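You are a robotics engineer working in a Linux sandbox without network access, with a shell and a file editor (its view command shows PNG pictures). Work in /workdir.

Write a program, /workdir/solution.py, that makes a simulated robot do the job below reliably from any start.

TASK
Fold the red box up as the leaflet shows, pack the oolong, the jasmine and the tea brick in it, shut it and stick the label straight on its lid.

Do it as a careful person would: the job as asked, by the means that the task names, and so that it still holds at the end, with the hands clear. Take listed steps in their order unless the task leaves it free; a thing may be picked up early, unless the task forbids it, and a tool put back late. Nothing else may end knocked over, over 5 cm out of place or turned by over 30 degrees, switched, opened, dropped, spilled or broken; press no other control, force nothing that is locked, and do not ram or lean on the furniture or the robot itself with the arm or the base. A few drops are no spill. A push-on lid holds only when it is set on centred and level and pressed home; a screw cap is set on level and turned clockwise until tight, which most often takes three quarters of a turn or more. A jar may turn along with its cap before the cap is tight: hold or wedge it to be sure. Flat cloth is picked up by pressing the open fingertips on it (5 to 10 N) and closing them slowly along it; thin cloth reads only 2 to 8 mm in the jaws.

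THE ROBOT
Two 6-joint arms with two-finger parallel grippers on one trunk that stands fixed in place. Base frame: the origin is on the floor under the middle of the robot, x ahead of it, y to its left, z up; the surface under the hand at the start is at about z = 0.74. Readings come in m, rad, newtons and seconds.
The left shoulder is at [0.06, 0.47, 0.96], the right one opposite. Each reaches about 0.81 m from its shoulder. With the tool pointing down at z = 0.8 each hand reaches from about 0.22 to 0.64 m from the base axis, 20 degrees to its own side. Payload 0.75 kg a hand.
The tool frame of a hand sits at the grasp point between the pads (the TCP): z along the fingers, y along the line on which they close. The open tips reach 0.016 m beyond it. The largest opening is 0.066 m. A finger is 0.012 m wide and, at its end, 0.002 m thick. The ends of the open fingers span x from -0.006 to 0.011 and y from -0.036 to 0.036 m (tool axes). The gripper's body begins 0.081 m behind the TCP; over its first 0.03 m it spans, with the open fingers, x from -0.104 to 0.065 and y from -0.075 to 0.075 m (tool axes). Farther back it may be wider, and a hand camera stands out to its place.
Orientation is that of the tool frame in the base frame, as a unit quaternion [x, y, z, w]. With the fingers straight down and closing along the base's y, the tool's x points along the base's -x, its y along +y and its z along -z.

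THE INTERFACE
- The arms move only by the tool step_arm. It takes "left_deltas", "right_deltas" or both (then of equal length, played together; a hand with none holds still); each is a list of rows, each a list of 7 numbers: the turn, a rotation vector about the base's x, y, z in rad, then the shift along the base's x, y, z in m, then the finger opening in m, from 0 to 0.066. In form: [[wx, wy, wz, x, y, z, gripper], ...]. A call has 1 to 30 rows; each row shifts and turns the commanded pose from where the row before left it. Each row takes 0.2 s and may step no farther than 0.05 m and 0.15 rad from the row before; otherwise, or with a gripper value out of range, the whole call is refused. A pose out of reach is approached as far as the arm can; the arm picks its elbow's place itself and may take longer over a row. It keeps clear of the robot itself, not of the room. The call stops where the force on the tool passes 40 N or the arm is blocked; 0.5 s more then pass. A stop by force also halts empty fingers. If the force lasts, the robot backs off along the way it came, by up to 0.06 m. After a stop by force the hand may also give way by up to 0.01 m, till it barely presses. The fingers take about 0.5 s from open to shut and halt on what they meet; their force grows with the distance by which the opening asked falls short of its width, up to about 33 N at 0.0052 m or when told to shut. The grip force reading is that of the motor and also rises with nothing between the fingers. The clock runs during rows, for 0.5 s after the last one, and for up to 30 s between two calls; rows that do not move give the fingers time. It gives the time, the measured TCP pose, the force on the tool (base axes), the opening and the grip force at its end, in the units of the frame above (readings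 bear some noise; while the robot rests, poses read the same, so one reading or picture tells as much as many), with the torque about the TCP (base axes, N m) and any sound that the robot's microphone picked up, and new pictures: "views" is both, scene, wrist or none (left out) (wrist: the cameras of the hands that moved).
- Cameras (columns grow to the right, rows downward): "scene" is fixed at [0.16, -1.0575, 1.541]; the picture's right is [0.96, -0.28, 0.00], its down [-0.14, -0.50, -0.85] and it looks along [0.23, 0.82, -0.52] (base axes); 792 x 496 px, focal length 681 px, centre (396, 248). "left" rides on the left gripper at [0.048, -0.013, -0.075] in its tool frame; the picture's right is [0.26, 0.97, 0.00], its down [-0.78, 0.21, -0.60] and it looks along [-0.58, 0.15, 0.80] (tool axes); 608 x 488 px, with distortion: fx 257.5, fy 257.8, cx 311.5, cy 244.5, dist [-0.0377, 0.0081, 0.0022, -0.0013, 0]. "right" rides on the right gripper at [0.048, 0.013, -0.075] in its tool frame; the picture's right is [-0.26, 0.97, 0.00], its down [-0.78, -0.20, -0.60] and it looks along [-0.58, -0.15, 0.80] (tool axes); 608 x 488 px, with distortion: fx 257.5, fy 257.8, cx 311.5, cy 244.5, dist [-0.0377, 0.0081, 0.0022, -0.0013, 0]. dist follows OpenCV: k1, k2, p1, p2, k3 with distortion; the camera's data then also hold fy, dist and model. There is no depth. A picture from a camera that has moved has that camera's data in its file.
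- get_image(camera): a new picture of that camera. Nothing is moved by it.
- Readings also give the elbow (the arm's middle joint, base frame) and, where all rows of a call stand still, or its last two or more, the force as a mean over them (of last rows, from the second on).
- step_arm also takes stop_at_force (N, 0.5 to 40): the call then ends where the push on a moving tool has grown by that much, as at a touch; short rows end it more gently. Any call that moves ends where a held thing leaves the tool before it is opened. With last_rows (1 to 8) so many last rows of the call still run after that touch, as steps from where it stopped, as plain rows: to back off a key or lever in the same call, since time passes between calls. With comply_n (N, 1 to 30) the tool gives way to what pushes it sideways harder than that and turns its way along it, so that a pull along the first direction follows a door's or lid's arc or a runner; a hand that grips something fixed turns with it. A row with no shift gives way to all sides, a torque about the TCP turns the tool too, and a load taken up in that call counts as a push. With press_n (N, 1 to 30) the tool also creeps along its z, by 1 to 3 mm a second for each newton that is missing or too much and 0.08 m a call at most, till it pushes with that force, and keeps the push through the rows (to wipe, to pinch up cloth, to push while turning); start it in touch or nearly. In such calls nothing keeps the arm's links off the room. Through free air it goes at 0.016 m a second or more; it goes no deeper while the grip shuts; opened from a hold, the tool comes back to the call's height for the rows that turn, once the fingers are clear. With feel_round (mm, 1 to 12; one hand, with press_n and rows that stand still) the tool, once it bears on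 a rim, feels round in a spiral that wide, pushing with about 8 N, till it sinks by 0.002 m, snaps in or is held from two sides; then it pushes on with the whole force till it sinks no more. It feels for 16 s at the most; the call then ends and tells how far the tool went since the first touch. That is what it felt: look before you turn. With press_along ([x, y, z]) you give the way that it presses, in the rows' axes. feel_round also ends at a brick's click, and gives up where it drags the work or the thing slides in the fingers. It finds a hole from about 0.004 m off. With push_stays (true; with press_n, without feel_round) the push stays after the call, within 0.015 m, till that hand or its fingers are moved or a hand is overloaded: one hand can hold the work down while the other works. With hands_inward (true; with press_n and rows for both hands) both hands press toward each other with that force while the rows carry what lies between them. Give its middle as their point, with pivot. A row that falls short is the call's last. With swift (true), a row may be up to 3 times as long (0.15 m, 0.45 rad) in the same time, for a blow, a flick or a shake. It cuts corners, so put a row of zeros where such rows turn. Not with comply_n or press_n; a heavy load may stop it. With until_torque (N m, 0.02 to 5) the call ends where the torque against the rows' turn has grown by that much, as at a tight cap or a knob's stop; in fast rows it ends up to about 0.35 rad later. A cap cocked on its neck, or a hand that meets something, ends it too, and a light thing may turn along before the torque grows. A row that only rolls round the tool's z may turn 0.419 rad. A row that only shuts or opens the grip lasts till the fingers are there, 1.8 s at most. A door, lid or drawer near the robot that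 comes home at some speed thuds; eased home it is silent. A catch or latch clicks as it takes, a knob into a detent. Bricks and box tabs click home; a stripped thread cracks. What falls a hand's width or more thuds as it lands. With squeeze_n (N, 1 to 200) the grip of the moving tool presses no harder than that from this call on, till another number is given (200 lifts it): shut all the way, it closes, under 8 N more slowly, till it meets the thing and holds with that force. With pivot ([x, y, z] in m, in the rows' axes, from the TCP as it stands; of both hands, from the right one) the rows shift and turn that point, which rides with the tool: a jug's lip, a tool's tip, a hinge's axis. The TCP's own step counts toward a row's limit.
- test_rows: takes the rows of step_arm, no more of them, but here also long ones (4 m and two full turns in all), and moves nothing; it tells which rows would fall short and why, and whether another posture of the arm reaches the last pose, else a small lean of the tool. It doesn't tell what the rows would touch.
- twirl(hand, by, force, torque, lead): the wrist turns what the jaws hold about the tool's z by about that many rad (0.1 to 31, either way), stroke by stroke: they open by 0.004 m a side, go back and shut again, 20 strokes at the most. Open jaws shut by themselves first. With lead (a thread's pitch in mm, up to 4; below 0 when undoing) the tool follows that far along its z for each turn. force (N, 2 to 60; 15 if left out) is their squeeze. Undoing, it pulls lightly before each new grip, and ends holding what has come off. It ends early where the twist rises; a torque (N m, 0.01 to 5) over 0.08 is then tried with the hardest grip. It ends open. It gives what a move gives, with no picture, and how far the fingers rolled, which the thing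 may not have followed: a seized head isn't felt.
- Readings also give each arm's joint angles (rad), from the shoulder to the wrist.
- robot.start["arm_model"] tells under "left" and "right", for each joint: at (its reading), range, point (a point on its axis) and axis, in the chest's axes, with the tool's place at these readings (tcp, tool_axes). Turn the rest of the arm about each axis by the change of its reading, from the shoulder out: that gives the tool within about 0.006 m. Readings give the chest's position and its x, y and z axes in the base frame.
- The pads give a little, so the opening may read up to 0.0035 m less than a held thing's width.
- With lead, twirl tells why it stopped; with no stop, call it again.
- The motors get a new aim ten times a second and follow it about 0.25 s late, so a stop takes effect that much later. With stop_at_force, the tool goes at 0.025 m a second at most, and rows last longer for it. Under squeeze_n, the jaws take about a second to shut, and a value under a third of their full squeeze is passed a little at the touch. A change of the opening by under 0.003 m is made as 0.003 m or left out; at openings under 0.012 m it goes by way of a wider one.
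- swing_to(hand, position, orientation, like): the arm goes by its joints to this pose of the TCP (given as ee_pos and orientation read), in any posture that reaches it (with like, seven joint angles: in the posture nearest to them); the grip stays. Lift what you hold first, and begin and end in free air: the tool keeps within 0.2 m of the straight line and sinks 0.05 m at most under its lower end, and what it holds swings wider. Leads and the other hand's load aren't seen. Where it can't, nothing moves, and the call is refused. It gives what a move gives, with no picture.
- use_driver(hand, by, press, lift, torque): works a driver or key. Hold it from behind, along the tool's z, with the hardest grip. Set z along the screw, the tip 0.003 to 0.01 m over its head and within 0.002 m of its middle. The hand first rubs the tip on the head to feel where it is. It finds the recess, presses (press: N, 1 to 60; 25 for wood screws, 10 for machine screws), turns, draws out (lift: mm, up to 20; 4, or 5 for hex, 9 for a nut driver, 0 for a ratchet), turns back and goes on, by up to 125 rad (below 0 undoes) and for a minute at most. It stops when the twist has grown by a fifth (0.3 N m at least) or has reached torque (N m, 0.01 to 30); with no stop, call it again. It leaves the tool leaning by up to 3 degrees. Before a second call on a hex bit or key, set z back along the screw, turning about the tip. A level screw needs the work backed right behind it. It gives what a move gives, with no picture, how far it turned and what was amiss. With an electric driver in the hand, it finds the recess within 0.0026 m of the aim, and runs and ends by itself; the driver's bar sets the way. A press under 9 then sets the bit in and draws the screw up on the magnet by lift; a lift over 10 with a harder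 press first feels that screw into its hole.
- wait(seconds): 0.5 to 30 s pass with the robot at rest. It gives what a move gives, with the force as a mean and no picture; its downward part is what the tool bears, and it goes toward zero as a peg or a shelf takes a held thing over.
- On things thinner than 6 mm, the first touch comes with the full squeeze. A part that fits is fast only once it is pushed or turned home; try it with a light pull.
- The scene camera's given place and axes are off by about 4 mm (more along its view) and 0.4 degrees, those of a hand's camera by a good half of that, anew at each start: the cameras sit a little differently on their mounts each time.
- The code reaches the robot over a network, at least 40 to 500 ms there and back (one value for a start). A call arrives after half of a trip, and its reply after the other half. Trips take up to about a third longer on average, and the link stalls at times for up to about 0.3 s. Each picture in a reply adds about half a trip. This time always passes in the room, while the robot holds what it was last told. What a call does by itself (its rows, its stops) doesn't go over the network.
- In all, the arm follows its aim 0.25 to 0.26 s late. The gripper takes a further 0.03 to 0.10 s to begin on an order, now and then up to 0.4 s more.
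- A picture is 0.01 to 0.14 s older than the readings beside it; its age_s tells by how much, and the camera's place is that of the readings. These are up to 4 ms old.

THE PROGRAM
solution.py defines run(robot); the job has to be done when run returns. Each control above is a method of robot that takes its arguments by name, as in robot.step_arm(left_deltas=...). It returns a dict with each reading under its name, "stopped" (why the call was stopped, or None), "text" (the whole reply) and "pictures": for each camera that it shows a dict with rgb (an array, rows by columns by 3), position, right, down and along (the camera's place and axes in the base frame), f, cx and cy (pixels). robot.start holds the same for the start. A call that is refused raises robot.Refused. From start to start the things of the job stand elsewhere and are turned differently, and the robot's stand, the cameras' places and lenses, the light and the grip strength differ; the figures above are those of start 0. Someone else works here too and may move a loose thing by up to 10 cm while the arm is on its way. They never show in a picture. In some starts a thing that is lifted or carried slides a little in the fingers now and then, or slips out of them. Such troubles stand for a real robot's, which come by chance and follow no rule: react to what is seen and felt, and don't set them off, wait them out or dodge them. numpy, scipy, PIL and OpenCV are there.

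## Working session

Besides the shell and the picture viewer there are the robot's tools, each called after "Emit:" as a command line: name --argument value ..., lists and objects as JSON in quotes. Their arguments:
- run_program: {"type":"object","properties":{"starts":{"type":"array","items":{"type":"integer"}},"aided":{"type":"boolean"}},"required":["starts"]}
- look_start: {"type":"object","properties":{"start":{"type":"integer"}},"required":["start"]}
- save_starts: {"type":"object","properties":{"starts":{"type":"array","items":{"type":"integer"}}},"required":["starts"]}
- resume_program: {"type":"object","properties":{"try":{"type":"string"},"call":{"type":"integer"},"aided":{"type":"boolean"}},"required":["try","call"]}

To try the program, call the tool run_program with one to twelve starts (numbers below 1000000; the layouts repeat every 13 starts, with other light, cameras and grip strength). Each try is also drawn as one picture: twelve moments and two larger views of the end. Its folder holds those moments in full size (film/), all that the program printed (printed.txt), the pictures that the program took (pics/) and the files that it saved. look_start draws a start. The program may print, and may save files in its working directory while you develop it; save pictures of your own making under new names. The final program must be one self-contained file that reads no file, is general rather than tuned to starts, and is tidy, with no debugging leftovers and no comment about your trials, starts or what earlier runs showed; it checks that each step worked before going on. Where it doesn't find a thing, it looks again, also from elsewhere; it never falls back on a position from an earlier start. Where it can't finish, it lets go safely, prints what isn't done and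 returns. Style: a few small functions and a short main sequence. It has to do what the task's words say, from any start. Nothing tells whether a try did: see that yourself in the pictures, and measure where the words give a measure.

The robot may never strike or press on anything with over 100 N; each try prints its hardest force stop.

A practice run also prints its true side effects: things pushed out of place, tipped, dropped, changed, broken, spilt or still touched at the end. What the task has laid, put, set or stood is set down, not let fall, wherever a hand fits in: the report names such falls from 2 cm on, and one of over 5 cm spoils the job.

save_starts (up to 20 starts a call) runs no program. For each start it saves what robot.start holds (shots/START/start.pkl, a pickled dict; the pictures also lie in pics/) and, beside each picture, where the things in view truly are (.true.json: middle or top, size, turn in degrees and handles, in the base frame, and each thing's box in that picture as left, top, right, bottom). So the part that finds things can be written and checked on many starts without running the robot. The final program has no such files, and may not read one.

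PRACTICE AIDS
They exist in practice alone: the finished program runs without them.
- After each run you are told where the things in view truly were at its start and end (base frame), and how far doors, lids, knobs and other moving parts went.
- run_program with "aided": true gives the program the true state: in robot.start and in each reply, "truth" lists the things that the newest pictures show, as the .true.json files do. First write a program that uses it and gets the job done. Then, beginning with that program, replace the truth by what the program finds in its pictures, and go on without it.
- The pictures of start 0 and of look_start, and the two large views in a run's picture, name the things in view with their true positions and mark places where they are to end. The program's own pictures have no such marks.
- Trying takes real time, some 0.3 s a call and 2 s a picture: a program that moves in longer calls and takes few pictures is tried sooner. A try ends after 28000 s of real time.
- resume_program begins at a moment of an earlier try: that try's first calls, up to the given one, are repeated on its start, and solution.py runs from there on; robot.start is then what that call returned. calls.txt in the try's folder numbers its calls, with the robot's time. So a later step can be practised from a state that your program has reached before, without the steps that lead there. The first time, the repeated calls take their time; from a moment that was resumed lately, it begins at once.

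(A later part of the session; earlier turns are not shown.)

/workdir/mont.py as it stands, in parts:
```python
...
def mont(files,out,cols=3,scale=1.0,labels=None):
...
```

View /workdir/runs/112_start116/film.png

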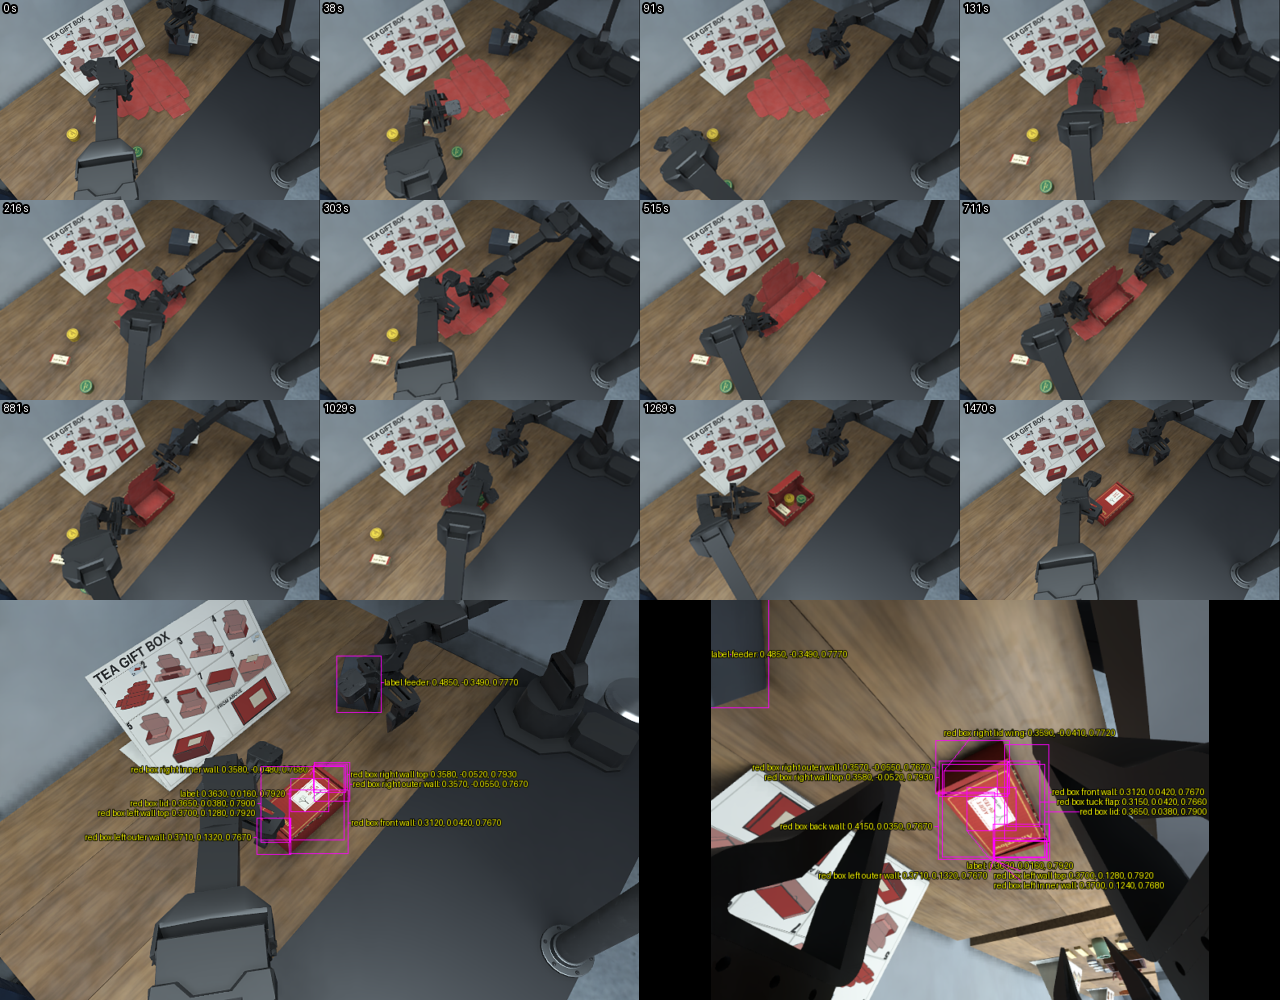

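```bash
cd /workdir; ls runs/112_start116 runs/112_start116/film; ls runs/112_start116/pics | wc -l; for k in 111 112 113 114 115 116; do echo == $k; grep -ci "click" runs/112_start$k/calls.txt; done; head -5 runs/112_start116/calls.txt | cut -c1-250
```

```text
runs/112_start116:
calls.txt
film
film.png
pics
printed.txt
solution.py

runs/112_start116/film:
00_0s.png
01_38s.png
02_91s.png
03_131s.png
04_216s.png
05_303s.png
06_515s.png
07_711s.png
08_881s.png
09_1029s.png
10_1269s.png
11_1470s.png
316
== 111
0
== 112
0
== 113
0
== 114
0
== 115
0
== 116
0
1 0.1 s get_image
2 0.5 s get_image
3 2.3 s step_arm
4 2.5 s get_image
5 2.8 s get_image
```

```bash
cd /workdir && cat mont.py; for k in 111 112 113 114 115; do ls runs/112_start$k/film | tr '\n' ' '; echo; done; ls runs/112_start111/pics | tail -70 | grep png | tr '\n' ' '
```

```text
import cv2,sys,numpy as np
def mont(files,out,cols=3,scale=1.0,labels=None):
    ims=[cv2.imread(f) if isinstance(f,str) else f for f in files]
    ims=[cv2.resize(i,None,fx=scale,fy=scale,interpolation=cv2.INTER_AREA if scale<1 else cv2.INTER_CUBIC) for i in ims]
    h=max(i.shape[0] for i in ims); w=max(i.shape[1] for i in ims)
    rows=(len(ims)+cols-1)//cols
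    M=np.zeros((rows*h,cols*w,3),np.uint8)
    for k,i in enumerate(ims):
        M[k//cols*h:k//cols*h+i.shape[0],k%cols*w:k%cols*w+i.shape[1]]=i
        t=labels[k] if labels else (files[k][-22:] if isinstance(files[k],str) else str(k))
        cv2.putText(M,t,(k%cols*w+4,k//cols*h+14),0,0.45,(0,255,255),1)
    cv2.imwrite(out,M)
if __name__=='__main__':
    mont(sys.argv[4:],sys.argv[1],int(sys.argv[2]),float(sys.argv[3]))
00_0s.png 01_41s.png 02_77s.png 03_136s.png 04_199s.png 05_325s.png 06_486s.png 07_721s.png 08_842s.png 09_1041s.png 10_1221s.png 11_1507s.png 
00_0s.png 01_44s.png 02_81s.png 03_141s.png 04_230s.png 05_358s.png 06_529s.png 07_726s.png 08_898s.png 09_1111s.png 10_1302s.png 11_1566s.png 
00_0s.png 01_39s.png 02_90s.png 03_130s.png 04_188s.png 05_295s.png 06_430s.png 07_674s.png 08_795s.png 09_935s.png 10_1151s.png 11_1294s.png 
00_0s.png 01_55s.png 02_90s.png 03_147s.png 04_233s.png 05_326s.png 06_523s.png 07_694s.png 08_866s.png 09_1067s.png 10_1248s.png 11_1529s.png 
00_0s.png 01_39s.png 02_90s.png 03_137s.png 04_191s.png 05_311s.png 06_445s.png 07_720s.png 08_847s.png 09_990s.png 10_1221s.png 11_1393s.png 
586_right.png 587_left.png 590_left.png 593_left.png 601_right.png 606_right.png 607_left.png 610_left.png 612_left.png 616_left.png 617_right.png 619_right.png 641_left.png 642_right.png 645_right.png 654_left.png 673_left.png 674_right.png 677_left.png 686_right.png 705_left.png 706_right.png 726_left.png 727_right.png 750_left.png 751_right.png 753_left.png 756_right.png 771_left.png 776_left.png 781_left.png 821_left.png 825_left.png 826_right.png 828_left.png 
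```

Emit:
run_program --starts '[117,118,119,120,121,122,123]' --aided false

```text
start 117: the program ran to its end; ended at 1693 s after 748 calls; force stops 0; side effects: none; picture: runs/113_start117/film.png
truly, at the start (base frame, m): red box middle [0.391, -0.052, 0.741], turned -78.0 degrees; oolong middle [0.426, 0.23, 0.758], turned -20.0 degrees; red box inside top [0.395, -0.051, 0.743], turned -78.0 degrees; jasmine middle [0.458, 0.33, 0.758], turned -70.0 degrees; tea brick middle [0.56, 0.278, 0.751], turned -103.0 degrees; label middle [0.614, -0.353, 0.815], turned -59.0 degrees; red box right outer wall middle [0.417, -0.168, 0.741], turned to -0.0 degrees (shut 90.0, open 0.0); red box right wall top middle [0.423, -0.196, 0.741], turned to -0.0 degrees (shut 90.0, open 0.0); red box right front ear middle [0.341, -0.178, 0.741], turned to -0.0 degrees (shut 90.0, open 0.0); red box right inner wall middle [0.429, -0.224, 0.741], turned to 0.0 degrees (shut 90.0, open 0.0); red box right back ear middle [0.489, -0.145, 0.741], turned to 0.0 degrees (shut 90.0, open 0.0); red box front wall middle [0.316, -0.068, 0.741], turned to 0.0 degrees (shut 90.0, open 0.0); red box back wall middle [0.466, -0.035, 0.741], turned to -0.0 degrees (shut 90.0, open 0.0); red box left inner wall middle [0.353, 0.12, 0.741], turned to 0.0 degrees (shut 90.0, open 0.0); red box left wall top middle [0.359, 0.093, 0.741], turned to -0.0 degrees (shut 90.0, open 0.0); red box right lid wing middle [0.562, -0.117, 0.741], turned to 0.0 degrees (shut 90.0, open 0.0)
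truly, at the end (base frame, m): red box middle [0.364, 0.035, 0.741], turned -95.0 degrees; label middle [0.363, 0.012, 0.792], turned -96.0 degrees; red box left wall top middle [0.372, 0.124, 0.792], turned to 92.1 degrees (shut 90.0, open 0.0); red box right wall top middle [0.355, -0.055, 0.792], turned to 91.4 degrees (shut 90.0, open 0.0); red box left outer wall middle [0.373, 0.128, 0.767], turned to 89.4 degrees (shut 90.0, open 0.0); red box left inner wall middle [0.372, 0.121, 0.768], turned to 87.1 degrees (shut 90.0, open 0.0); red box right outer wall middle [0.355, -0.059, 0.767], turned to 89.4 degrees (shut 90.0, open 0.0); red box right lid wing middle [0.357, -0.044, 0.772], turned to 99.1 degrees (shut 90.0, open 0.0); red box right inner wall middle [0.356, -0.051, 0.768], turned to 87.8 degrees (shut 90.0, open 0.0); red box lid middle [0.364, 0.035, 0.79], turned to 91.5 degrees (shut 90.0, open 0.0); red box front wall middle [0.312, 0.04, 0.767], turned to 89.3 degrees (shut 90.0, open 0.0); red box tuck flap middle [0.315, 0.039, 0.766], turned to 88.0 degrees (shut 90.0, open 0.0); red box back wall middle [0.415, 0.03, 0.767], turned to 91.2 degrees (shut 90.0, open 0.0); leaflet middle [0.728, 0.103, 0.873], turned -84.0 degrees; label feeder middle [0.665, -0.322, 0.777], turned -59.0 degrees
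truly, parts that move: red box right outer wall turns from 90 (shut) to 0 (open) degrees: -0 at the start, -0.3 to 90.6 on the way, 89.4 at the end; red box right wall top turns from 90 (shut) to 0 (open) degrees: -0 at the start, -0.5 to 93.5 on the way, 91.4 at the end; red box right front ear turns from 90 (shut) to 0 (open) degrees: -0 at the start, -8.8 to 148.8 on the way, 89.4 at the end; red box right inner wall turns from 90 (shut) to 0 (open) degrees: 0 at the start, 0 to 138.6 on the way, 87.8 at the end; red box right back ear turns from 90 (shut) to 0 (open) degrees: 0 at the start, -8.9 to 154.5 on the way, 89.4 at the end; red box front wall turns from 90 (shut) to 0 (open) degrees: 0 at the start, 0 to 143.7 on the way, 89.3 at the end; red box back wall turns from 90 (shut) to 0 (open) degrees: -0 at the start, -0 to 143.5 on the way, 91.2 at the end; red box left inner wall turns from 90 (shut) to 0 (open) degrees: 0 at the start, 0 to 138.5 on the way, 87.1 at the end
The box is folded, packed, shut and labelled.

start 118: the program ran to its end; ended at 1680 s after 756 calls; force stops 0; side effects: none; picture: runs/113_start118/film.png
truly, at the start (base frame, m): red box middle [0.383, 0.007, 0.741], turned -121.0 degrees; oolong middle [0.57, 0.262, 0.758], turned 23.0 degrees; red box inside top [0.386, 0.005, 0.743], turned -121.0 degrees; jasmine middle [0.295, 0.227, 0.758], turned -103.0 degrees; tea brick middle [0.479, 0.314, 0.751], turned -87.0 degrees; label middle [0.41, -0.326, 0.815], turned -105.0 degrees; red box right outer wall middle [0.321, -0.095, 0.741], turned to -0.0 degrees (shut 90.0, open 0.0); red box right wall top middle [0.306, -0.12, 0.741], turned to -0.0 degrees (shut 90.0, open 0.0); red box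 right back ear middle [0.389, -0.128, 0.741], turned to 0.0 degrees (shut 90.0, open 0.0); red box right inner wall middle [0.291, -0.144, 0.741], turned to 0.0 degrees (shut 90.0, open 0.0); red box right front ear middle [0.26, -0.05, 0.741], turned to -0.0 degrees (shut 90.0, open 0.0); red box back wall middle [0.449, -0.033, 0.741], turned to -0.0 degrees (shut 90.0, open 0.0); red box left inner wall middle [0.474, 0.157, 0.741], turned to 0.0 degrees (shut 90.0, open 0.0); red box right lid wing middle [0.462, -0.158, 0.741], turned to 0.0 degrees (shut 90.0, open 0.0); red box left front ear middle [0.376, 0.142, 0.741], turned to -0.0 degrees (shut 90.0, open 0.0); red box front wall middle [0.317, 0.047, 0.741], turned to 0.0 degrees (shut 90.0, open 0.0)
truly, at the end (base frame, m): red box middle [0.352, 0.059, 0.741], turned -96.0 degrees; label middle [0.352, 0.036, 0.792], turned -97.0 degrees; red box left wall top middle [0.362, 0.148, 0.792], turned to 92.2 degrees (shut 90.0, open 0.0); red box right wall top middle [0.343, -0.031, 0.792], turned to 91.9 degrees (shut 90.0, open 0.0); red box left outer wall middle [0.362, 0.152, 0.767], turned to 89.5 degrees (shut 90.0, open 0.0); red box left lid wing middle [0.361, 0.137, 0.772], turned to 99.1 degrees (shut 90.0, open 0.0); red box right outer wall middle [0.342, -0.034, 0.767], turned to 89.4 degrees (shut 90.0, open 0.0); red box left inner wall middle [0.362, 0.144, 0.768], turned to 87.0 degrees (shut 90.0, open 0.0); red box right lid wing middle [0.344, -0.021, 0.772], turned to 97.1 degrees (shut 90.0, open 0.0); red box right inner wall middle [0.343, -0.027, 0.768], turned to 87.3 degrees (shut 90.0, open 0.0); red box lid middle [0.353, 0.058, 0.79], turned to 91.5 degrees (shut 90.0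, open 0.0); red box front wall middle [0.301, 0.064, 0.767], turned to 89.3 degrees (shut 90.0, open 0.0); red box tuck flap middle [0.304, 0.064, 0.766], turned to 88.0 degrees (shut 90.0, open 0.0); red box back wall middle [0.403, 0.053, 0.767], turned to 91.2 degrees (shut 90.0, open 0.0); label feeder middle [0.468, -0.341, 0.777], turned -105.0 degrees
truly, parts that move: red box right outer wall turns from 90 (shut) to 0 (open) degrees: -0 at the start, -0.3 to 90.8 on the way, 89.4 at the end; red box right wall top turns from 90 (shut) to 0 (open) degrees: -0 at the start, -0.8 to 93.7 on the way, 91.9 at the end; red box right back ear turns from 90 (shut) to 0 (open) degrees: 0 at the start, -1.2 to 148.8 on the way, 89.4 at the end; red box right inner wall turns from 90 (shut) to 0 (open) degrees: 0 at the start, 0 to 136 on the way, 87.3 at the end; red box right front ear turns from 90 (shut) to 0 (open) degrees: -0 at the start, -18.2 to 162.2 on the way, 89.4 at the end; red box back wall turns from 90 (shut) to 0 (open) degrees: -0 at the start, -0 to 141.7 on the way, 91.2 at the end; red box left inner wall turns from 90 (shut) to 0 (open) degrees: 0 at the start, 0 to 139.2 on the way, 87 at the end; red box right lid wing turns from 90 (shut) to 0 (open) degrees: 0 at the start, -0.4 to 163.1 on the way, 97.1 at the end
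The box is folded, packed, shut and labelled.

start 119: the program ran to its end; ended at 1440 s after 759 calls; force stops 0; side effects: none; picture: runs/113_start119/film.png
truly, at the start (base frame, m): red box middle [0.394, 0.049, 0.741], turned -100.0 degrees; oolong middle [0.266, 0.235, 0.758], turned 122.0 degrees; red box inside top [0.398, 0.048, 0.743], turned -100.0 degrees; jasmine middle [0.618, 0.382, 0.758], turned 112.0 degrees; tea brick middle [0.508, 0.286, 0.751], turned 75.0 degrees; label middle [0.549, -0.314, 0.815], turned -105.0 degrees; red box left inner wall middle [0.424, 0.222, 0.741], turned to 0.0 degrees (shut 90.0, open 0.0); red box left wall top middle [0.419, 0.194, 0.741], turned to -0.0 degrees (shut 90.0, open 0.0); red box right front ear middle [0.3, -0.049, 0.741], turned to -0.0 degrees (shut 90.0, open 0.0); red box left outer wall middle [0.414, 0.166, 0.741], turned to -0.0 degrees (shut 90.0, open 0.0); red box left front ear middle [0.338, 0.172, 0.741], turned to -0.0 degrees (shut 90.0, open 0.0); red box right outer wall middle [0.374, -0.069, 0.741], turned to -0.0 degrees (shut 90.0, open 0.0); red box right wall top middle [0.369, -0.097, 0.741], turned to -0.0 degrees (shut 90.0, open 0.0); red box right inner wall middle [0.364, -0.125, 0.741], turned to 0.0 degrees (shut 90.0, open 0.0); red box front wall middle [0.318, 0.062, 0.741], turned to 0.0 degrees (shut 90.0, open 0.0); red box left back ear middle [0.487, 0.146, 0.741], turned to 0.0 degrees (shut 90.0, open 0.0)
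truly, at the end (base frame, m): red box middle [0.354, 0.032, 0.741], turned -94.0 degrees; label middle [0.354, 0.01, 0.792], turned -94.0 degrees; red box left wall top middle [0.361, 0.122, 0.792], turned to 92.7 degrees (shut 90.0, open 0.0); red box right wall top middle [0.348, -0.058, 0.792], turned to 92.3 degrees (shut 90.0, open 0.0); red box left outer wall middle [0.361, 0.125, 0.767], turned to 89.5 degrees (shut 90.0, open 0.0); red box left lid wing middle [0.361, 0.113, 0.772], turned to 93.2 degrees (shut 90.0, open 0.0); red box left inner wall middle [0.361, 0.118, 0.767], turned to 86.5 degrees (shut 90.0, open 0.0); red box right outer wall middle [0.348, -0.061, 0.767], turned to 89.5 degrees (shut 90.0, open 0.0); red box right lid wing middle [0.349, -0.047, 0.772], turned to 98.5 degrees (shut 90.0, open 0.0); red box right inner wall middle [0.348, -0.054, 0.768], turned to 86.9 degrees (shut 90.0, open 0.0); red box lid middle [0.355, 0.032, 0.79], turned to 91.5 degrees (shut 90.0, open 0.0); red box front wall middle [0.303, 0.036, 0.767], turned to 89.3 degrees (shut 90.0, open 0.0); red box tuck flap middle [0.306, 0.035, 0.766], turned to 88.0 degrees (shut 90.0, open 0.0); red box back wall middle [0.405, 0.028, 0.767], turned to 91.2 degrees (shut 90.0, open 0.0); label feeder middle [0.607, -0.33, 0.777], turned -105.0 degrees
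truly, parts that move: red box left inner wall turns from 90 (shut) to 0 (open) degrees: 0 at the start, 0 to 139.8 on the way, 86.5 at the end; red box left wall top turns from 90 (shut) to 0 (open) degrees: -0 at the start, -0 to 93.7 on the way, 92.7 at the end; red box right front ear turns from 90 (shut) to 0 (open) degrees: -0 at the start, -8.9 to 160.2 on the way, 89.4 at the end; red box left outer wall turns from 90 (shut) to 0 (open) degrees: -0 at the start, -0.3 to 90.6 on the way, 89.5 at the end; red box left front ear turns from 90 (shut) to 0 (open) degrees: -0 at the start, -22.3 to 154.3 on the way, 89.4 at the end; red box right outer wall turns from 90 (shut) to 0 (open) degrees: -0 at the start, -0.3 to 90.7 on the way, 89.5 at the end; red box right wall top turns from 90 (shut) to 0 (open) degrees: -0 at the start, -0.8 to 93.8 on the way, 92.3 at the end; red box right inner wall turns from 90 (shut) to 0 (open) degrees: 0 at the start, 0 to 138.5 on the way, 86.9 at the end
The box is folded, packed, shut and labelled.

start 120: the program ran to its end; ended at 1545 s after 763 calls; force stops 0; side effects: none; picture: runs/113_start120/film.png
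truly, at the start (base frame, m): red box middle [0.354, 0.047, 0.741], turned -114.0 degrees; oolong middle [0.264, 0.317, 0.758], turned 71.0 degrees; red box inside top [0.358, 0.045, 0.743], turned -114.0 degrees; jasmine middle [0.382, 0.312, 0.758], turned 47.0 degrees; tea brick middle [0.524, 0.263, 0.751], turned 8.0 degrees; label middle [0.46, -0.384, 0.815], turned -61.0 degrees; red box left inner wall middle [0.425, 0.208, 0.741], turned to 0.0 degrees (shut 90.0, open 0.0); red box left wall top middle [0.414, 0.182, 0.741], turned to -0.0 degrees (shut 90.0, open 0.0); red box left front ear middle [0.33, 0.18, 0.741], turned to -0.0 degrees (shut 90.0, open 0.0); red box left outer wall middle [0.402, 0.156, 0.741], turned to -0.0 degrees (shut 90.0, open 0.0); red box right back ear middle [0.379, -0.086, 0.741], turned to 0.0 degrees (shut 90.0, open 0.0); red box right outer wall middle [0.307, -0.062, 0.741], turned to -0.0 degrees (shut 90.0, open 0.0); red box right wall top middle [0.295, -0.089, 0.741], turned to -0.0 degrees (shut 90.0, open 0.0); red box right inner wall middle [0.284, -0.114, 0.741], turned to 0.0 degrees (shut 90.0, open 0.0); red box back wall middle [0.425, 0.016, 0.741], turned to -0.0 degrees (shut 90.0, open 0.0); red box right front ear middle [0.24, -0.026, 0.741], turned to -0.0 degrees (shut 90.0, open 0.0)
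truly, at the end (base frame, m): red box middle [0.367, 0.028, 0.741], turned -95.0 degrees; label middle [0.365, 0.007, 0.792], turned -95.0 degrees; red box right wall top middle [0.359, -0.062, 0.792], turned to 91.1 degrees (shut 90.0, open 0.0); red box left wall top middle [0.376, 0.118, 0.792], turned to 91.4 degrees (shut 90.0, open 0.0); red box right outer wall middle [0.358, -0.065, 0.767], turned to 89.4 degrees (shut 90.0, open 0.0); red box left outer wall middle [0.376, 0.121, 0.767], turned to 89.4 degrees (shut 90.0, open 0.0); red box right lid wing middle [0.36, -0.052, 0.772], turned to 97.5 degrees (shut 90.0, open 0.0); red box right inner wall middle [0.359, -0.058, 0.768], turned to 88.1 degrees (shut 90.0, open 0.0); red box left inner wall middle [0.375, 0.114, 0.768], turned to 87.7 degrees (shut 90.0, open 0.0); red box lid middle [0.368, 0.028, 0.79], turned to 91.5 degrees (shut 90.0, open 0.0); red box front wall middle [0.316, 0.033, 0.767], turned to 89.3 degrees (shut 90.0, open 0.0); red box tuck flap middle [0.319, 0.032, 0.766], turned to 88.0 degrees (shut 90.0, open 0.0); red box back wall middle [0.418, 0.023, 0.767], turned to 91.2 degrees (shut 90.0, open 0.0); label feeder middle [0.512, -0.355, 0.777], turned -61.0 degrees; leaflet middle [0.719, 0.06, 0.873], turned -95.0 degrees
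truly, parts that move: red box left inner wall turns from 90 (shut) to 0 (open) degrees: 0 at the start, 0 to 136.2 on the way, 87.7 at the end; red box left wall top turns from 90 (shut) to 0 (open) degrees: -0 at the start, -0.3 to 93.2 on the way, 91.4 at the end; red box left front ear turns from 90 (shut) to 0 (open) degrees: -0 at the start, -23.2 to 148.7 on the way, 89.4 at the end; red box left outer wall turns from 90 (shut) to 0 (open) degrees: -0 at the start, -0.3 to 90.6 on the way, 89.4 at the end; red box right back ear turns from 90 (shut) to 0 (open) degrees: 0 at the start, -8.5 to 156 on the way, 89.4 at the end; red box right outer wall turns from 90 (shut) to 0 (open) degrees: -0 at the start, -0.3 to 90.7 on the way, 89.4 at the end; red box right wall top turns from 90 (shut) to 0 (open) degrees: -0 at the start, -0.6 to 93.3 on the way, 91.1 at the end; red box right inner wall turns from 90 (shut) to 0 (open) degrees: 0 at the start, 0 to 138.2 on the way, 88.1 at the end
The box is folded, packed, shut and labelled.

start 121: the program ran to its end; ended at 1587 s after 769 calls; force stops 0; side effects: none; picture: runs/113_start121/film.png
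truly, at the start (base frame, m): red box middle [0.365, 0.028, 0.741], turned -94.0 degrees; oolong middle [0.645, 0.185, 0.758], turned -96.0 degrees; red box inside top [0.369, 0.027, 0.743], turned -94.0 degrees; jasmine middle [0.603, 0.337, 0.758], turned -38.0 degrees; tea brick middle [0.442, 0.259, 0.751], turned 72.0 degrees; label middle [0.486, -0.348, 0.815], turned -104.0 degrees; red box left inner wall middle [0.378, 0.203, 0.741], turned to 0.0 degrees (shut 90.0, open 0.0); red box left wall top middle [0.376, 0.175, 0.741], turned to -0.0 degrees (shut 90.0, open 0.0); red box left outer wall middle [0.374, 0.146, 0.741], turned to -0.0 degrees (shut 90.0, open 0.0); red box left front ear middle [0.298, 0.145, 0.741], turned to -0.0 degrees (shut 90.0, open 0.0); red box left back ear middle [0.449, 0.134, 0.741], turned to 0.0 degrees (shut 90.0, open 0.0); red box right front ear middle [0.28, -0.078, 0.741], turned to -0.0 degrees (shut 90.0, open 0.0); red box right outer wall middle [0.355, -0.091, 0.741], turned to -0.0 degrees (shut 90.0, open 0.0); red box front wall middle [0.288, 0.034, 0.741], turned to 0.0 degrees (shut 90.0, open 0.0); red box right wall top middle [0.353, -0.12, 0.741], turned to 0.0 degrees (shut 90.0, open 0.0); red box right inner wall middle [0.351, -0.148, 0.741], turned to 0.0 degrees (shut 90.0, open 0.0)
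truly, at the end (base frame, m): red box middle [0.36, 0.034, 0.741], turned -96.0 degrees; label middle [0.356, 0.011, 0.792], turned -97.0 degrees; red box left wall top middle [0.37, 0.123, 0.792], turned to 92.1 degrees (shut 90.0, open 0.0); red box right wall top middle [0.35, -0.056, 0.792], turned to 92.0 degrees (shut 90.0, open 0.0); red box left outer wall middle [0.37, 0.127, 0.767], turned to 89.5 degrees (shut 90.0, open 0.0); red box left inner wall middle [0.369, 0.12, 0.768], turned to 87.1 degrees (shut 90.0, open 0.0); red box right outer wall middle [0.349, -0.059, 0.767], turned to 89.4 degrees (shut 90.0, open 0.0); red box right lid wing middle [0.351, -0.045, 0.772], turned to 97.9 degrees (shut 90.0, open 0.0); red box right inner wall middle [0.35, -0.052, 0.768], turned to 87.2 degrees (shut 90.0, open 0.0); red box lid middle [0.36, 0.034, 0.79], turned to 91.5 degrees (shut 90.0, open 0.0); red box front wall middle [0.308, 0.039, 0.767], turned to 89.3 degrees (shut 90.0, open 0.0); red box tuck flap middle [0.311, 0.039, 0.766], turned to 88.0 degrees (shut 90.0, open 0.0); red box back wall middle [0.41, 0.028, 0.767], turned to 91.2 degrees (shut 90.0, open 0.0); label feeder middle [0.545, -0.363, 0.777], turned -104.0 degrees
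truly, parts that move: red box left inner wall turns from 90 (shut) to 0 (open) degrees: 0 at the start, 0 to 136.7 on the way, 87.1 at the end; red box left wall top turns from 90 (shut) to 0 (open) degrees: -0 at the start, -0.4 to 93.2 on the way, 92.1 at the end; red box left outer wall turns from 90 (shut) to 0 (open) degrees: -0 at the start, -0.3 to 90.6 on the way, 89.5 at the end; red box left front ear turns from 90 (shut) to 0 (open) degrees: -0 at the start, -23.6 to 149.3 on the way, 89.4 at the end; red box left back ear turns from 90 (shut) to 0 (open) degrees: 0 at the start, -24.3 to 152.3 on the way, 89.4 at the end; red box right front ear turns from 90 (shut) to 0 (open) degrees: -0 at the start, -9.5 to 158.9 on the way, 89.4 at the end; red box right outer wall turns from 90 (shut) to 0 (open) degrees: -0 at the start, -0.3 to 90.6 on the way, 89.4 at the end; red box front wall turns from 90 (shut) to 0 (open) degrees: 0 at the start, 0 to 144.1 on the way, 89.3 at the end
The box is folded, packed, shut and labelled.

start 122: the program ran to its end; ended at 1517 s after 826 calls; force stops 0; side effects: none; picture: runs/113_start122/film.png
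truly, at the start (base frame, m): red box middle [0.554, -0.016, 0.741], turned 90.0 degrees; oolong middle [0.499, 0.287, 0.758], turned -98.0 degrees; red box inside top [0.55, -0.016, 0.743], turned 90.0 degrees; jasmine middle [0.47, 0.379, 0.758], turned -46.0 degrees; tea brick middle [0.354, 0.27, 0.751], turned 40.0 degrees; label middle [0.411, -0.364, 0.815], turned -83.0 degrees; red box left lid wing middle [0.401, -0.116, 0.741], turned to 0.0 degrees (shut 90.0, open 0.0); red box tuck flap middle [0.33, -0.015, 0.741], turned to -0.0 degrees (shut 90.0, open 0.0); red box lid middle [0.402, -0.016, 0.741], turned to -0.0 degrees (shut 90.0, open 0.0); red box left back ear middle [0.478, -0.128, 0.741], turned to 0.0 degrees (shut 90.0, open 0.0); red box back wall middle [0.477, -0.016, 0.741], turned to -0.0 degrees (shut 90.0, open 0.0); red box right lid wing middle [0.401, 0.085, 0.741], turned to 0.0 degrees (shut 90.0, open 0.0); red box right back ear middle [0.479, 0.096, 0.741], turned to 0.0 degrees (shut 90.0, open 0.0); red box left outer wall middle [0.554, -0.135, 0.741], turned to -0.0 degrees (shut 90.0, open 0.0); red box left wall top middle [0.554, -0.164, 0.741], turned to -0.0 degrees (shut 90.0, open 0.0); red box left inner wall middle [0.554, -0.192, 0.741], turned to 0.0 degrees (shut 90.0, open 0.0)
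truly, at the end (base frame, m): red box middle [0.362, 0.022, 0.741], turned -95.0 degrees; label middle [0.362, -0.001, 0.792], turned -95.0 degrees; red box right wall top middle [0.355, -0.068, 0.792], turned to 91.8 degrees (shut 90.0, open 0.0); red box left wall top middle [0.369, 0.112, 0.792], turned to 92.2 degrees (shut 90.0, open 0.0); red box right outer wall middle [0.355, -0.071, 0.767], turned to 89.4 degrees (shut 90.0, open 0.0); red box right lid wing middle [0.356, -0.058, 0.772], turned to 95.4 degrees (shut 90.0, open 0.0); red box right inner wall middle [0.355, -0.064, 0.768], turned to 87.4 degrees (shut 90.0, open 0.0); red box left outer wall middle [0.37, 0.115, 0.767], turned to 89.5 degrees (shut 90.0, open 0.0); red box left lid wing middle [0.369, 0.101, 0.772], turned to 98.9 degrees (shut 90.0, open 0.0); red box left inner wall middle [0.369, 0.108, 0.768], turned to 87.0 degrees (shut 90.0, open 0.0); red box lid middle [0.363, 0.022, 0.79], turned to 91.5 degrees (shut 90.0, open 0.0); red box front wall middle [0.311, 0.026, 0.767], turned to 89.3 degrees (shut 90.0, open 0.0); red box tuck flap middle [0.314, 0.026, 0.766], turned to 88.0 degrees (shut 90.0, open 0.0); red box back wall middle [0.413, 0.018, 0.767], turned to 91.2 degrees (shut 90.0, open 0.0); label feeder middle [0.471, -0.357, 0.777], turned -83.0 degrees
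truly, parts that move: red box left lid wing turns from 90 (shut) to 0 (open) degrees: 0 at the start, 0 to 169.1 on the way, 98.9 at the end; red box tuck flap turns from 90 (shut) to 0 (open) degrees: -0 at the start, -0 to 121.1 on the way, 88 at the end; red box lid turns from 90 (shut) to 0 (open) degrees: -0 at the start, -1.6 to 91.5 on the way, 91.5 at the end; red box left back ear turns from 90 (shut) to 0 (open) degrees: 0 at the start, -25.3 to 157.6 on the way, 89.4 at the end; red box back wall turns from 90 (shut) to 0 (open) degrees: -0 at the start, -0.1 to 142.7 on the way, 91.2 at the end; red box right lid wing turns from 90 (shut) to 0 (open) degrees: 0 at the start, -0.5 to 165.5 on the way, 95.4 at the end; red box right back ear turns from 90 (shut) to 0 (open) degrees: 0 at the start, -1.2 to 153.4 on the way, 89.4 at the end; red box left outer wall turns from 90 (shut) to 0 (open) degrees: -0 at the start, -0.3 to 90.7 on the way, 89.5 at the end
The box is folded, packed, shut and labelled.

start 123: the program ran to its end; ended at 1679 s after 854 calls; force stops 0; side effects: none; picture: runs/113_start123/film.png
truly, at the start (base frame, m): red box middle [0.486, 0.125, 0.741], turned 113.0 degrees; oolong middle [0.626, 0.215, 0.758], turned -151.0 degrees; red box inside top [0.483, 0.124, 0.743], turned 113.0 degrees; jasmine middle [0.415, 0.274, 0.761], turned -95.0 degrees; tea brick middle [0.704, 0.207, 0.751], turned -73.0 degrees; label middle [0.545, -0.382, 0.815], turned -57.0 degrees; red box left lid wing middle [0.384, -0.026, 0.741], turned to 0.0 degrees (shut 90.0, open 0.0); red box left back ear middle [0.46, -0.007, 0.741], turned to 0.0 degrees (shut 90.0, open 0.0); red box tuck flap middle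 [0.279, 0.039, 0.741], turned to -0.0 degrees (shut 90.0, open 0.0); red box lid middle [0.346, 0.067, 0.741], turned to -0.0 degrees (shut 90.0, open 0.0); red box back wall middle [0.415, 0.096, 0.741], turned to -0.0 degrees (shut 90.0, open 0.0); red box left wall top middle [0.543, -0.011, 0.741], turned to 0.0 degrees (shut 90.0, open 0.0); red box left inner wall middle [0.554, -0.037, 0.741], turned to 0.0 degrees (shut 90.0, open 0.0); red box left outer wall middle [0.532, 0.016, 0.741], turned to -0.0 degrees (shut 90.0, open 0.0); red box right lid wing middle [0.306, 0.159, 0.741], turned to 0.0 degrees (shut 90.0, open 0.0); red box right back ear middle [0.373, 0.2, 0.741], turned to 0.0 degrees (shut 90.0, open 0.0)
truly, at the end (base frame, m): red box middle [0.384, 0.054, 0.741], turned -96.0 degrees; label middle [0.382, 0.033, 0.792], turned -96.0 degrees; red box left wall top middle [0.394, 0.144, 0.792], turned to 92.3 degrees (shut 90.0, open 0.0); red box right wall top middle [0.374, -0.036, 0.793], turned to 85.2 degrees (shut 90.0, open 0.0); red box left outer wall middle [0.395, 0.147, 0.767], turned to 89.5 degrees (shut 90.0, open 0.0); red box left inner wall middle [0.394, 0.14, 0.768], turned to 86.9 degrees (shut 90.0, open 0.0); red box right outer wall middle [0.374, -0.039, 0.767], turned to 89.5 degrees (shut 90.0, open 0.0); red box right inner wall middle [0.374, -0.032, 0.768], turned to 94.0 degrees (shut 90.0, open 0.0); red box right lid wing middle [0.376, -0.025, 0.772], turned to 98.3 degrees (shut 90.0, open 0.0); red box lid middle [0.385, 0.054, 0.79], turned to 91.5 degrees (shut 90.0, open 0.0); red box front wall middle [0.333, 0.06, 0.767], turned to 89.3 degrees (shut 90.0, open 0.0); red box tuck flap middle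 [0.336, 0.059, 0.766], turned to 88.0 degrees (shut 90.0, open 0.0); red box back wall middle [0.435, 0.048, 0.767], turned to 91.2 degrees (shut 90.0, open 0.0); label feeder middle [0.596, -0.349, 0.777], turned -57.0 degrees
truly, parts that move: red box left lid wing turns from 90 (shut) to 0 (open) degrees: 0 at the start, 0 to 164.4 on the way, 97.9 at the end; red box left back ear turns from 90 (shut) to 0 (open) degrees: 0 at the start, -24.9 to 151.9 on the way, 89.4 at the end; red box tuck flap turns from 90 (shut) to 0 (open) degrees: -0 at the start, -0 to 119.7 on the way, 88 at the end; red box lid turns from 90 (shut) to 0 (open) degrees: -0 at the start, -0.9 to 91.5 on the way, 91.5 at the end; red box back wall turns from 90 (shut) to 0 (open) degrees: -0 at the start, -0.1 to 142 on the way, 91.2 at the end; red box left wall top turns from 90 (shut) to 0 (open) degrees: 0 at the start, -0.3 to 93.6 on the way, 92.3 at the end; red box left inner wall turns from 90 (shut) to 0 (open) degrees: 0 at the start, 0 to 138.1 on the way, 86.9 at the end; red box left outer wall turns from 90 (shut) to 0 (open) degrees: -0 at the start, -0.3 to 90.6 on the way, 89.5 at the end
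The box is folded, packed, shut and labelled.
```

```bash
cd /workdir && cat > vfy.py <<'E'
import sys,glob,cv2,numpy as np
from mont import mont
ims=[];labs=[]
for d in sys.argv[1:]:
    fs=sorted(glob.glob(d+'/pics/*_left.png')+glob.glob(d+'/pics/*_right.png'),key=lambda f:int(f.split('/')[-1].split('_')[0]))
    n=int(fs[-1].split('/')[-1].split('_')[0]); best=None
    for f in fs:
        k=int(f.split('/')[-1].split('_')[0])
        if k<n-235: continue
        im=cv2.imread(f); h,s,v=cv2.split(cv2.cvtColor(im,cv2.COLOR_BGR2HSV))
        red=((h<6)|(h>172))&(s>110)&(v>40)
        c,l,st,_=cv2.connectedComponentsWithStats(cv2.dilate(red.astype('u1'),np.ones((5,5))))
        if c<2: continue
        j=1+st[1:,4].argmax(); hull=np.zeros(h.shape,'u1'); cv2.fillConvexPoly(hull,cv2.convexHull(np.argwhere(l==j)[:,::-1].astype('i4')),1)
        g=((h>45)&(h<90)&(s>50)&(v>40)&(hull>0)).sum(); y=((h>20)&(h<36)&(s>130)&(v>70)&(hull>0)).sum(); p=((s<80)&(v>150)&(hull>0)).sum()
        sc=min(g,y,p)
        if best is None or sc>best[0]: best=(sc,f,st[j],im)
    sc,f,(x,y,w,hh,_),im=best; r=max(w,hh)//2+8; cx,cy=x+w//2,y+hh//2
    im=cv2.copyMakeBorder(im,r,r,r,r,0)[cy:cy+2*r,cx:cx+2*r]
    ims.append(cv2.resize(im,(250,250),interpolation=cv2.INTER_AREA)); labs.append(d.split('start')[1]+' '+f.split('/')[-1][:-4])
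mont(ims,'v/a.png',5,1.0,labs)
E
python3 vfy.py runs/112_start* runs/113_start*
python3 - <<'E'
import numpy as np
D={111:(.361,.031,-94,.359,.009,-94),112:(.375,.062,-95,.374,.039,-94),113:(.367,.033,-96,.367,.011,-95),114:(.366,.027,-91,.366,.006,-89),115:(.358,.033,-98,.355,.009,-98),116:(.365,.038,-94,.363,.016,-94),117:(.364,.035,-95,.363,.012,-96),118:(.353,.058,-96,.352,.036,-97),119:(.355,.032,-94,.354,.010,-94),120:(.368,.028,-95,.365,.007,-95),121:(.360,.034,-96,.356,.011,-97),122:(.363,.022,-95,.362,-.001,-95),123:(.385,.054,-96,.382,.033,-96)}
for k,(x,y,a,lx,ly,la) in D.items():
    c,s=np.cos(np.radians(a)),np.sin(np.radians(a)); d=np.array([lx-x,ly-y])*1000
    print(k,'u %.1f v %.1f turn %d'%(d@[c,s],d@[-s,c],la-a))
E
```

```text
111 u 22.1 v -0.5 turn 0
112 u 23.0 v 1.0 turn 1
113 u 21.9 v 2.3 turn 1
114 u 21.0 v 0.4 turn 2
115 u 24.2 v 0.4 turn 0
116 u 22.1 v -0.5 turn 0
117 u 23.0 v 1.0 turn -1
118 u 22.0 v 1.3 turn -1
119 u 22.0 v 0.5 turn 0
120 u 21.2 v -1.2 turn 0
121 u 23.3 v -1.6 turn -1
122 u 23.0 v 1.0 turn 0
123 u 21.2 v -0.8 turn 0
```

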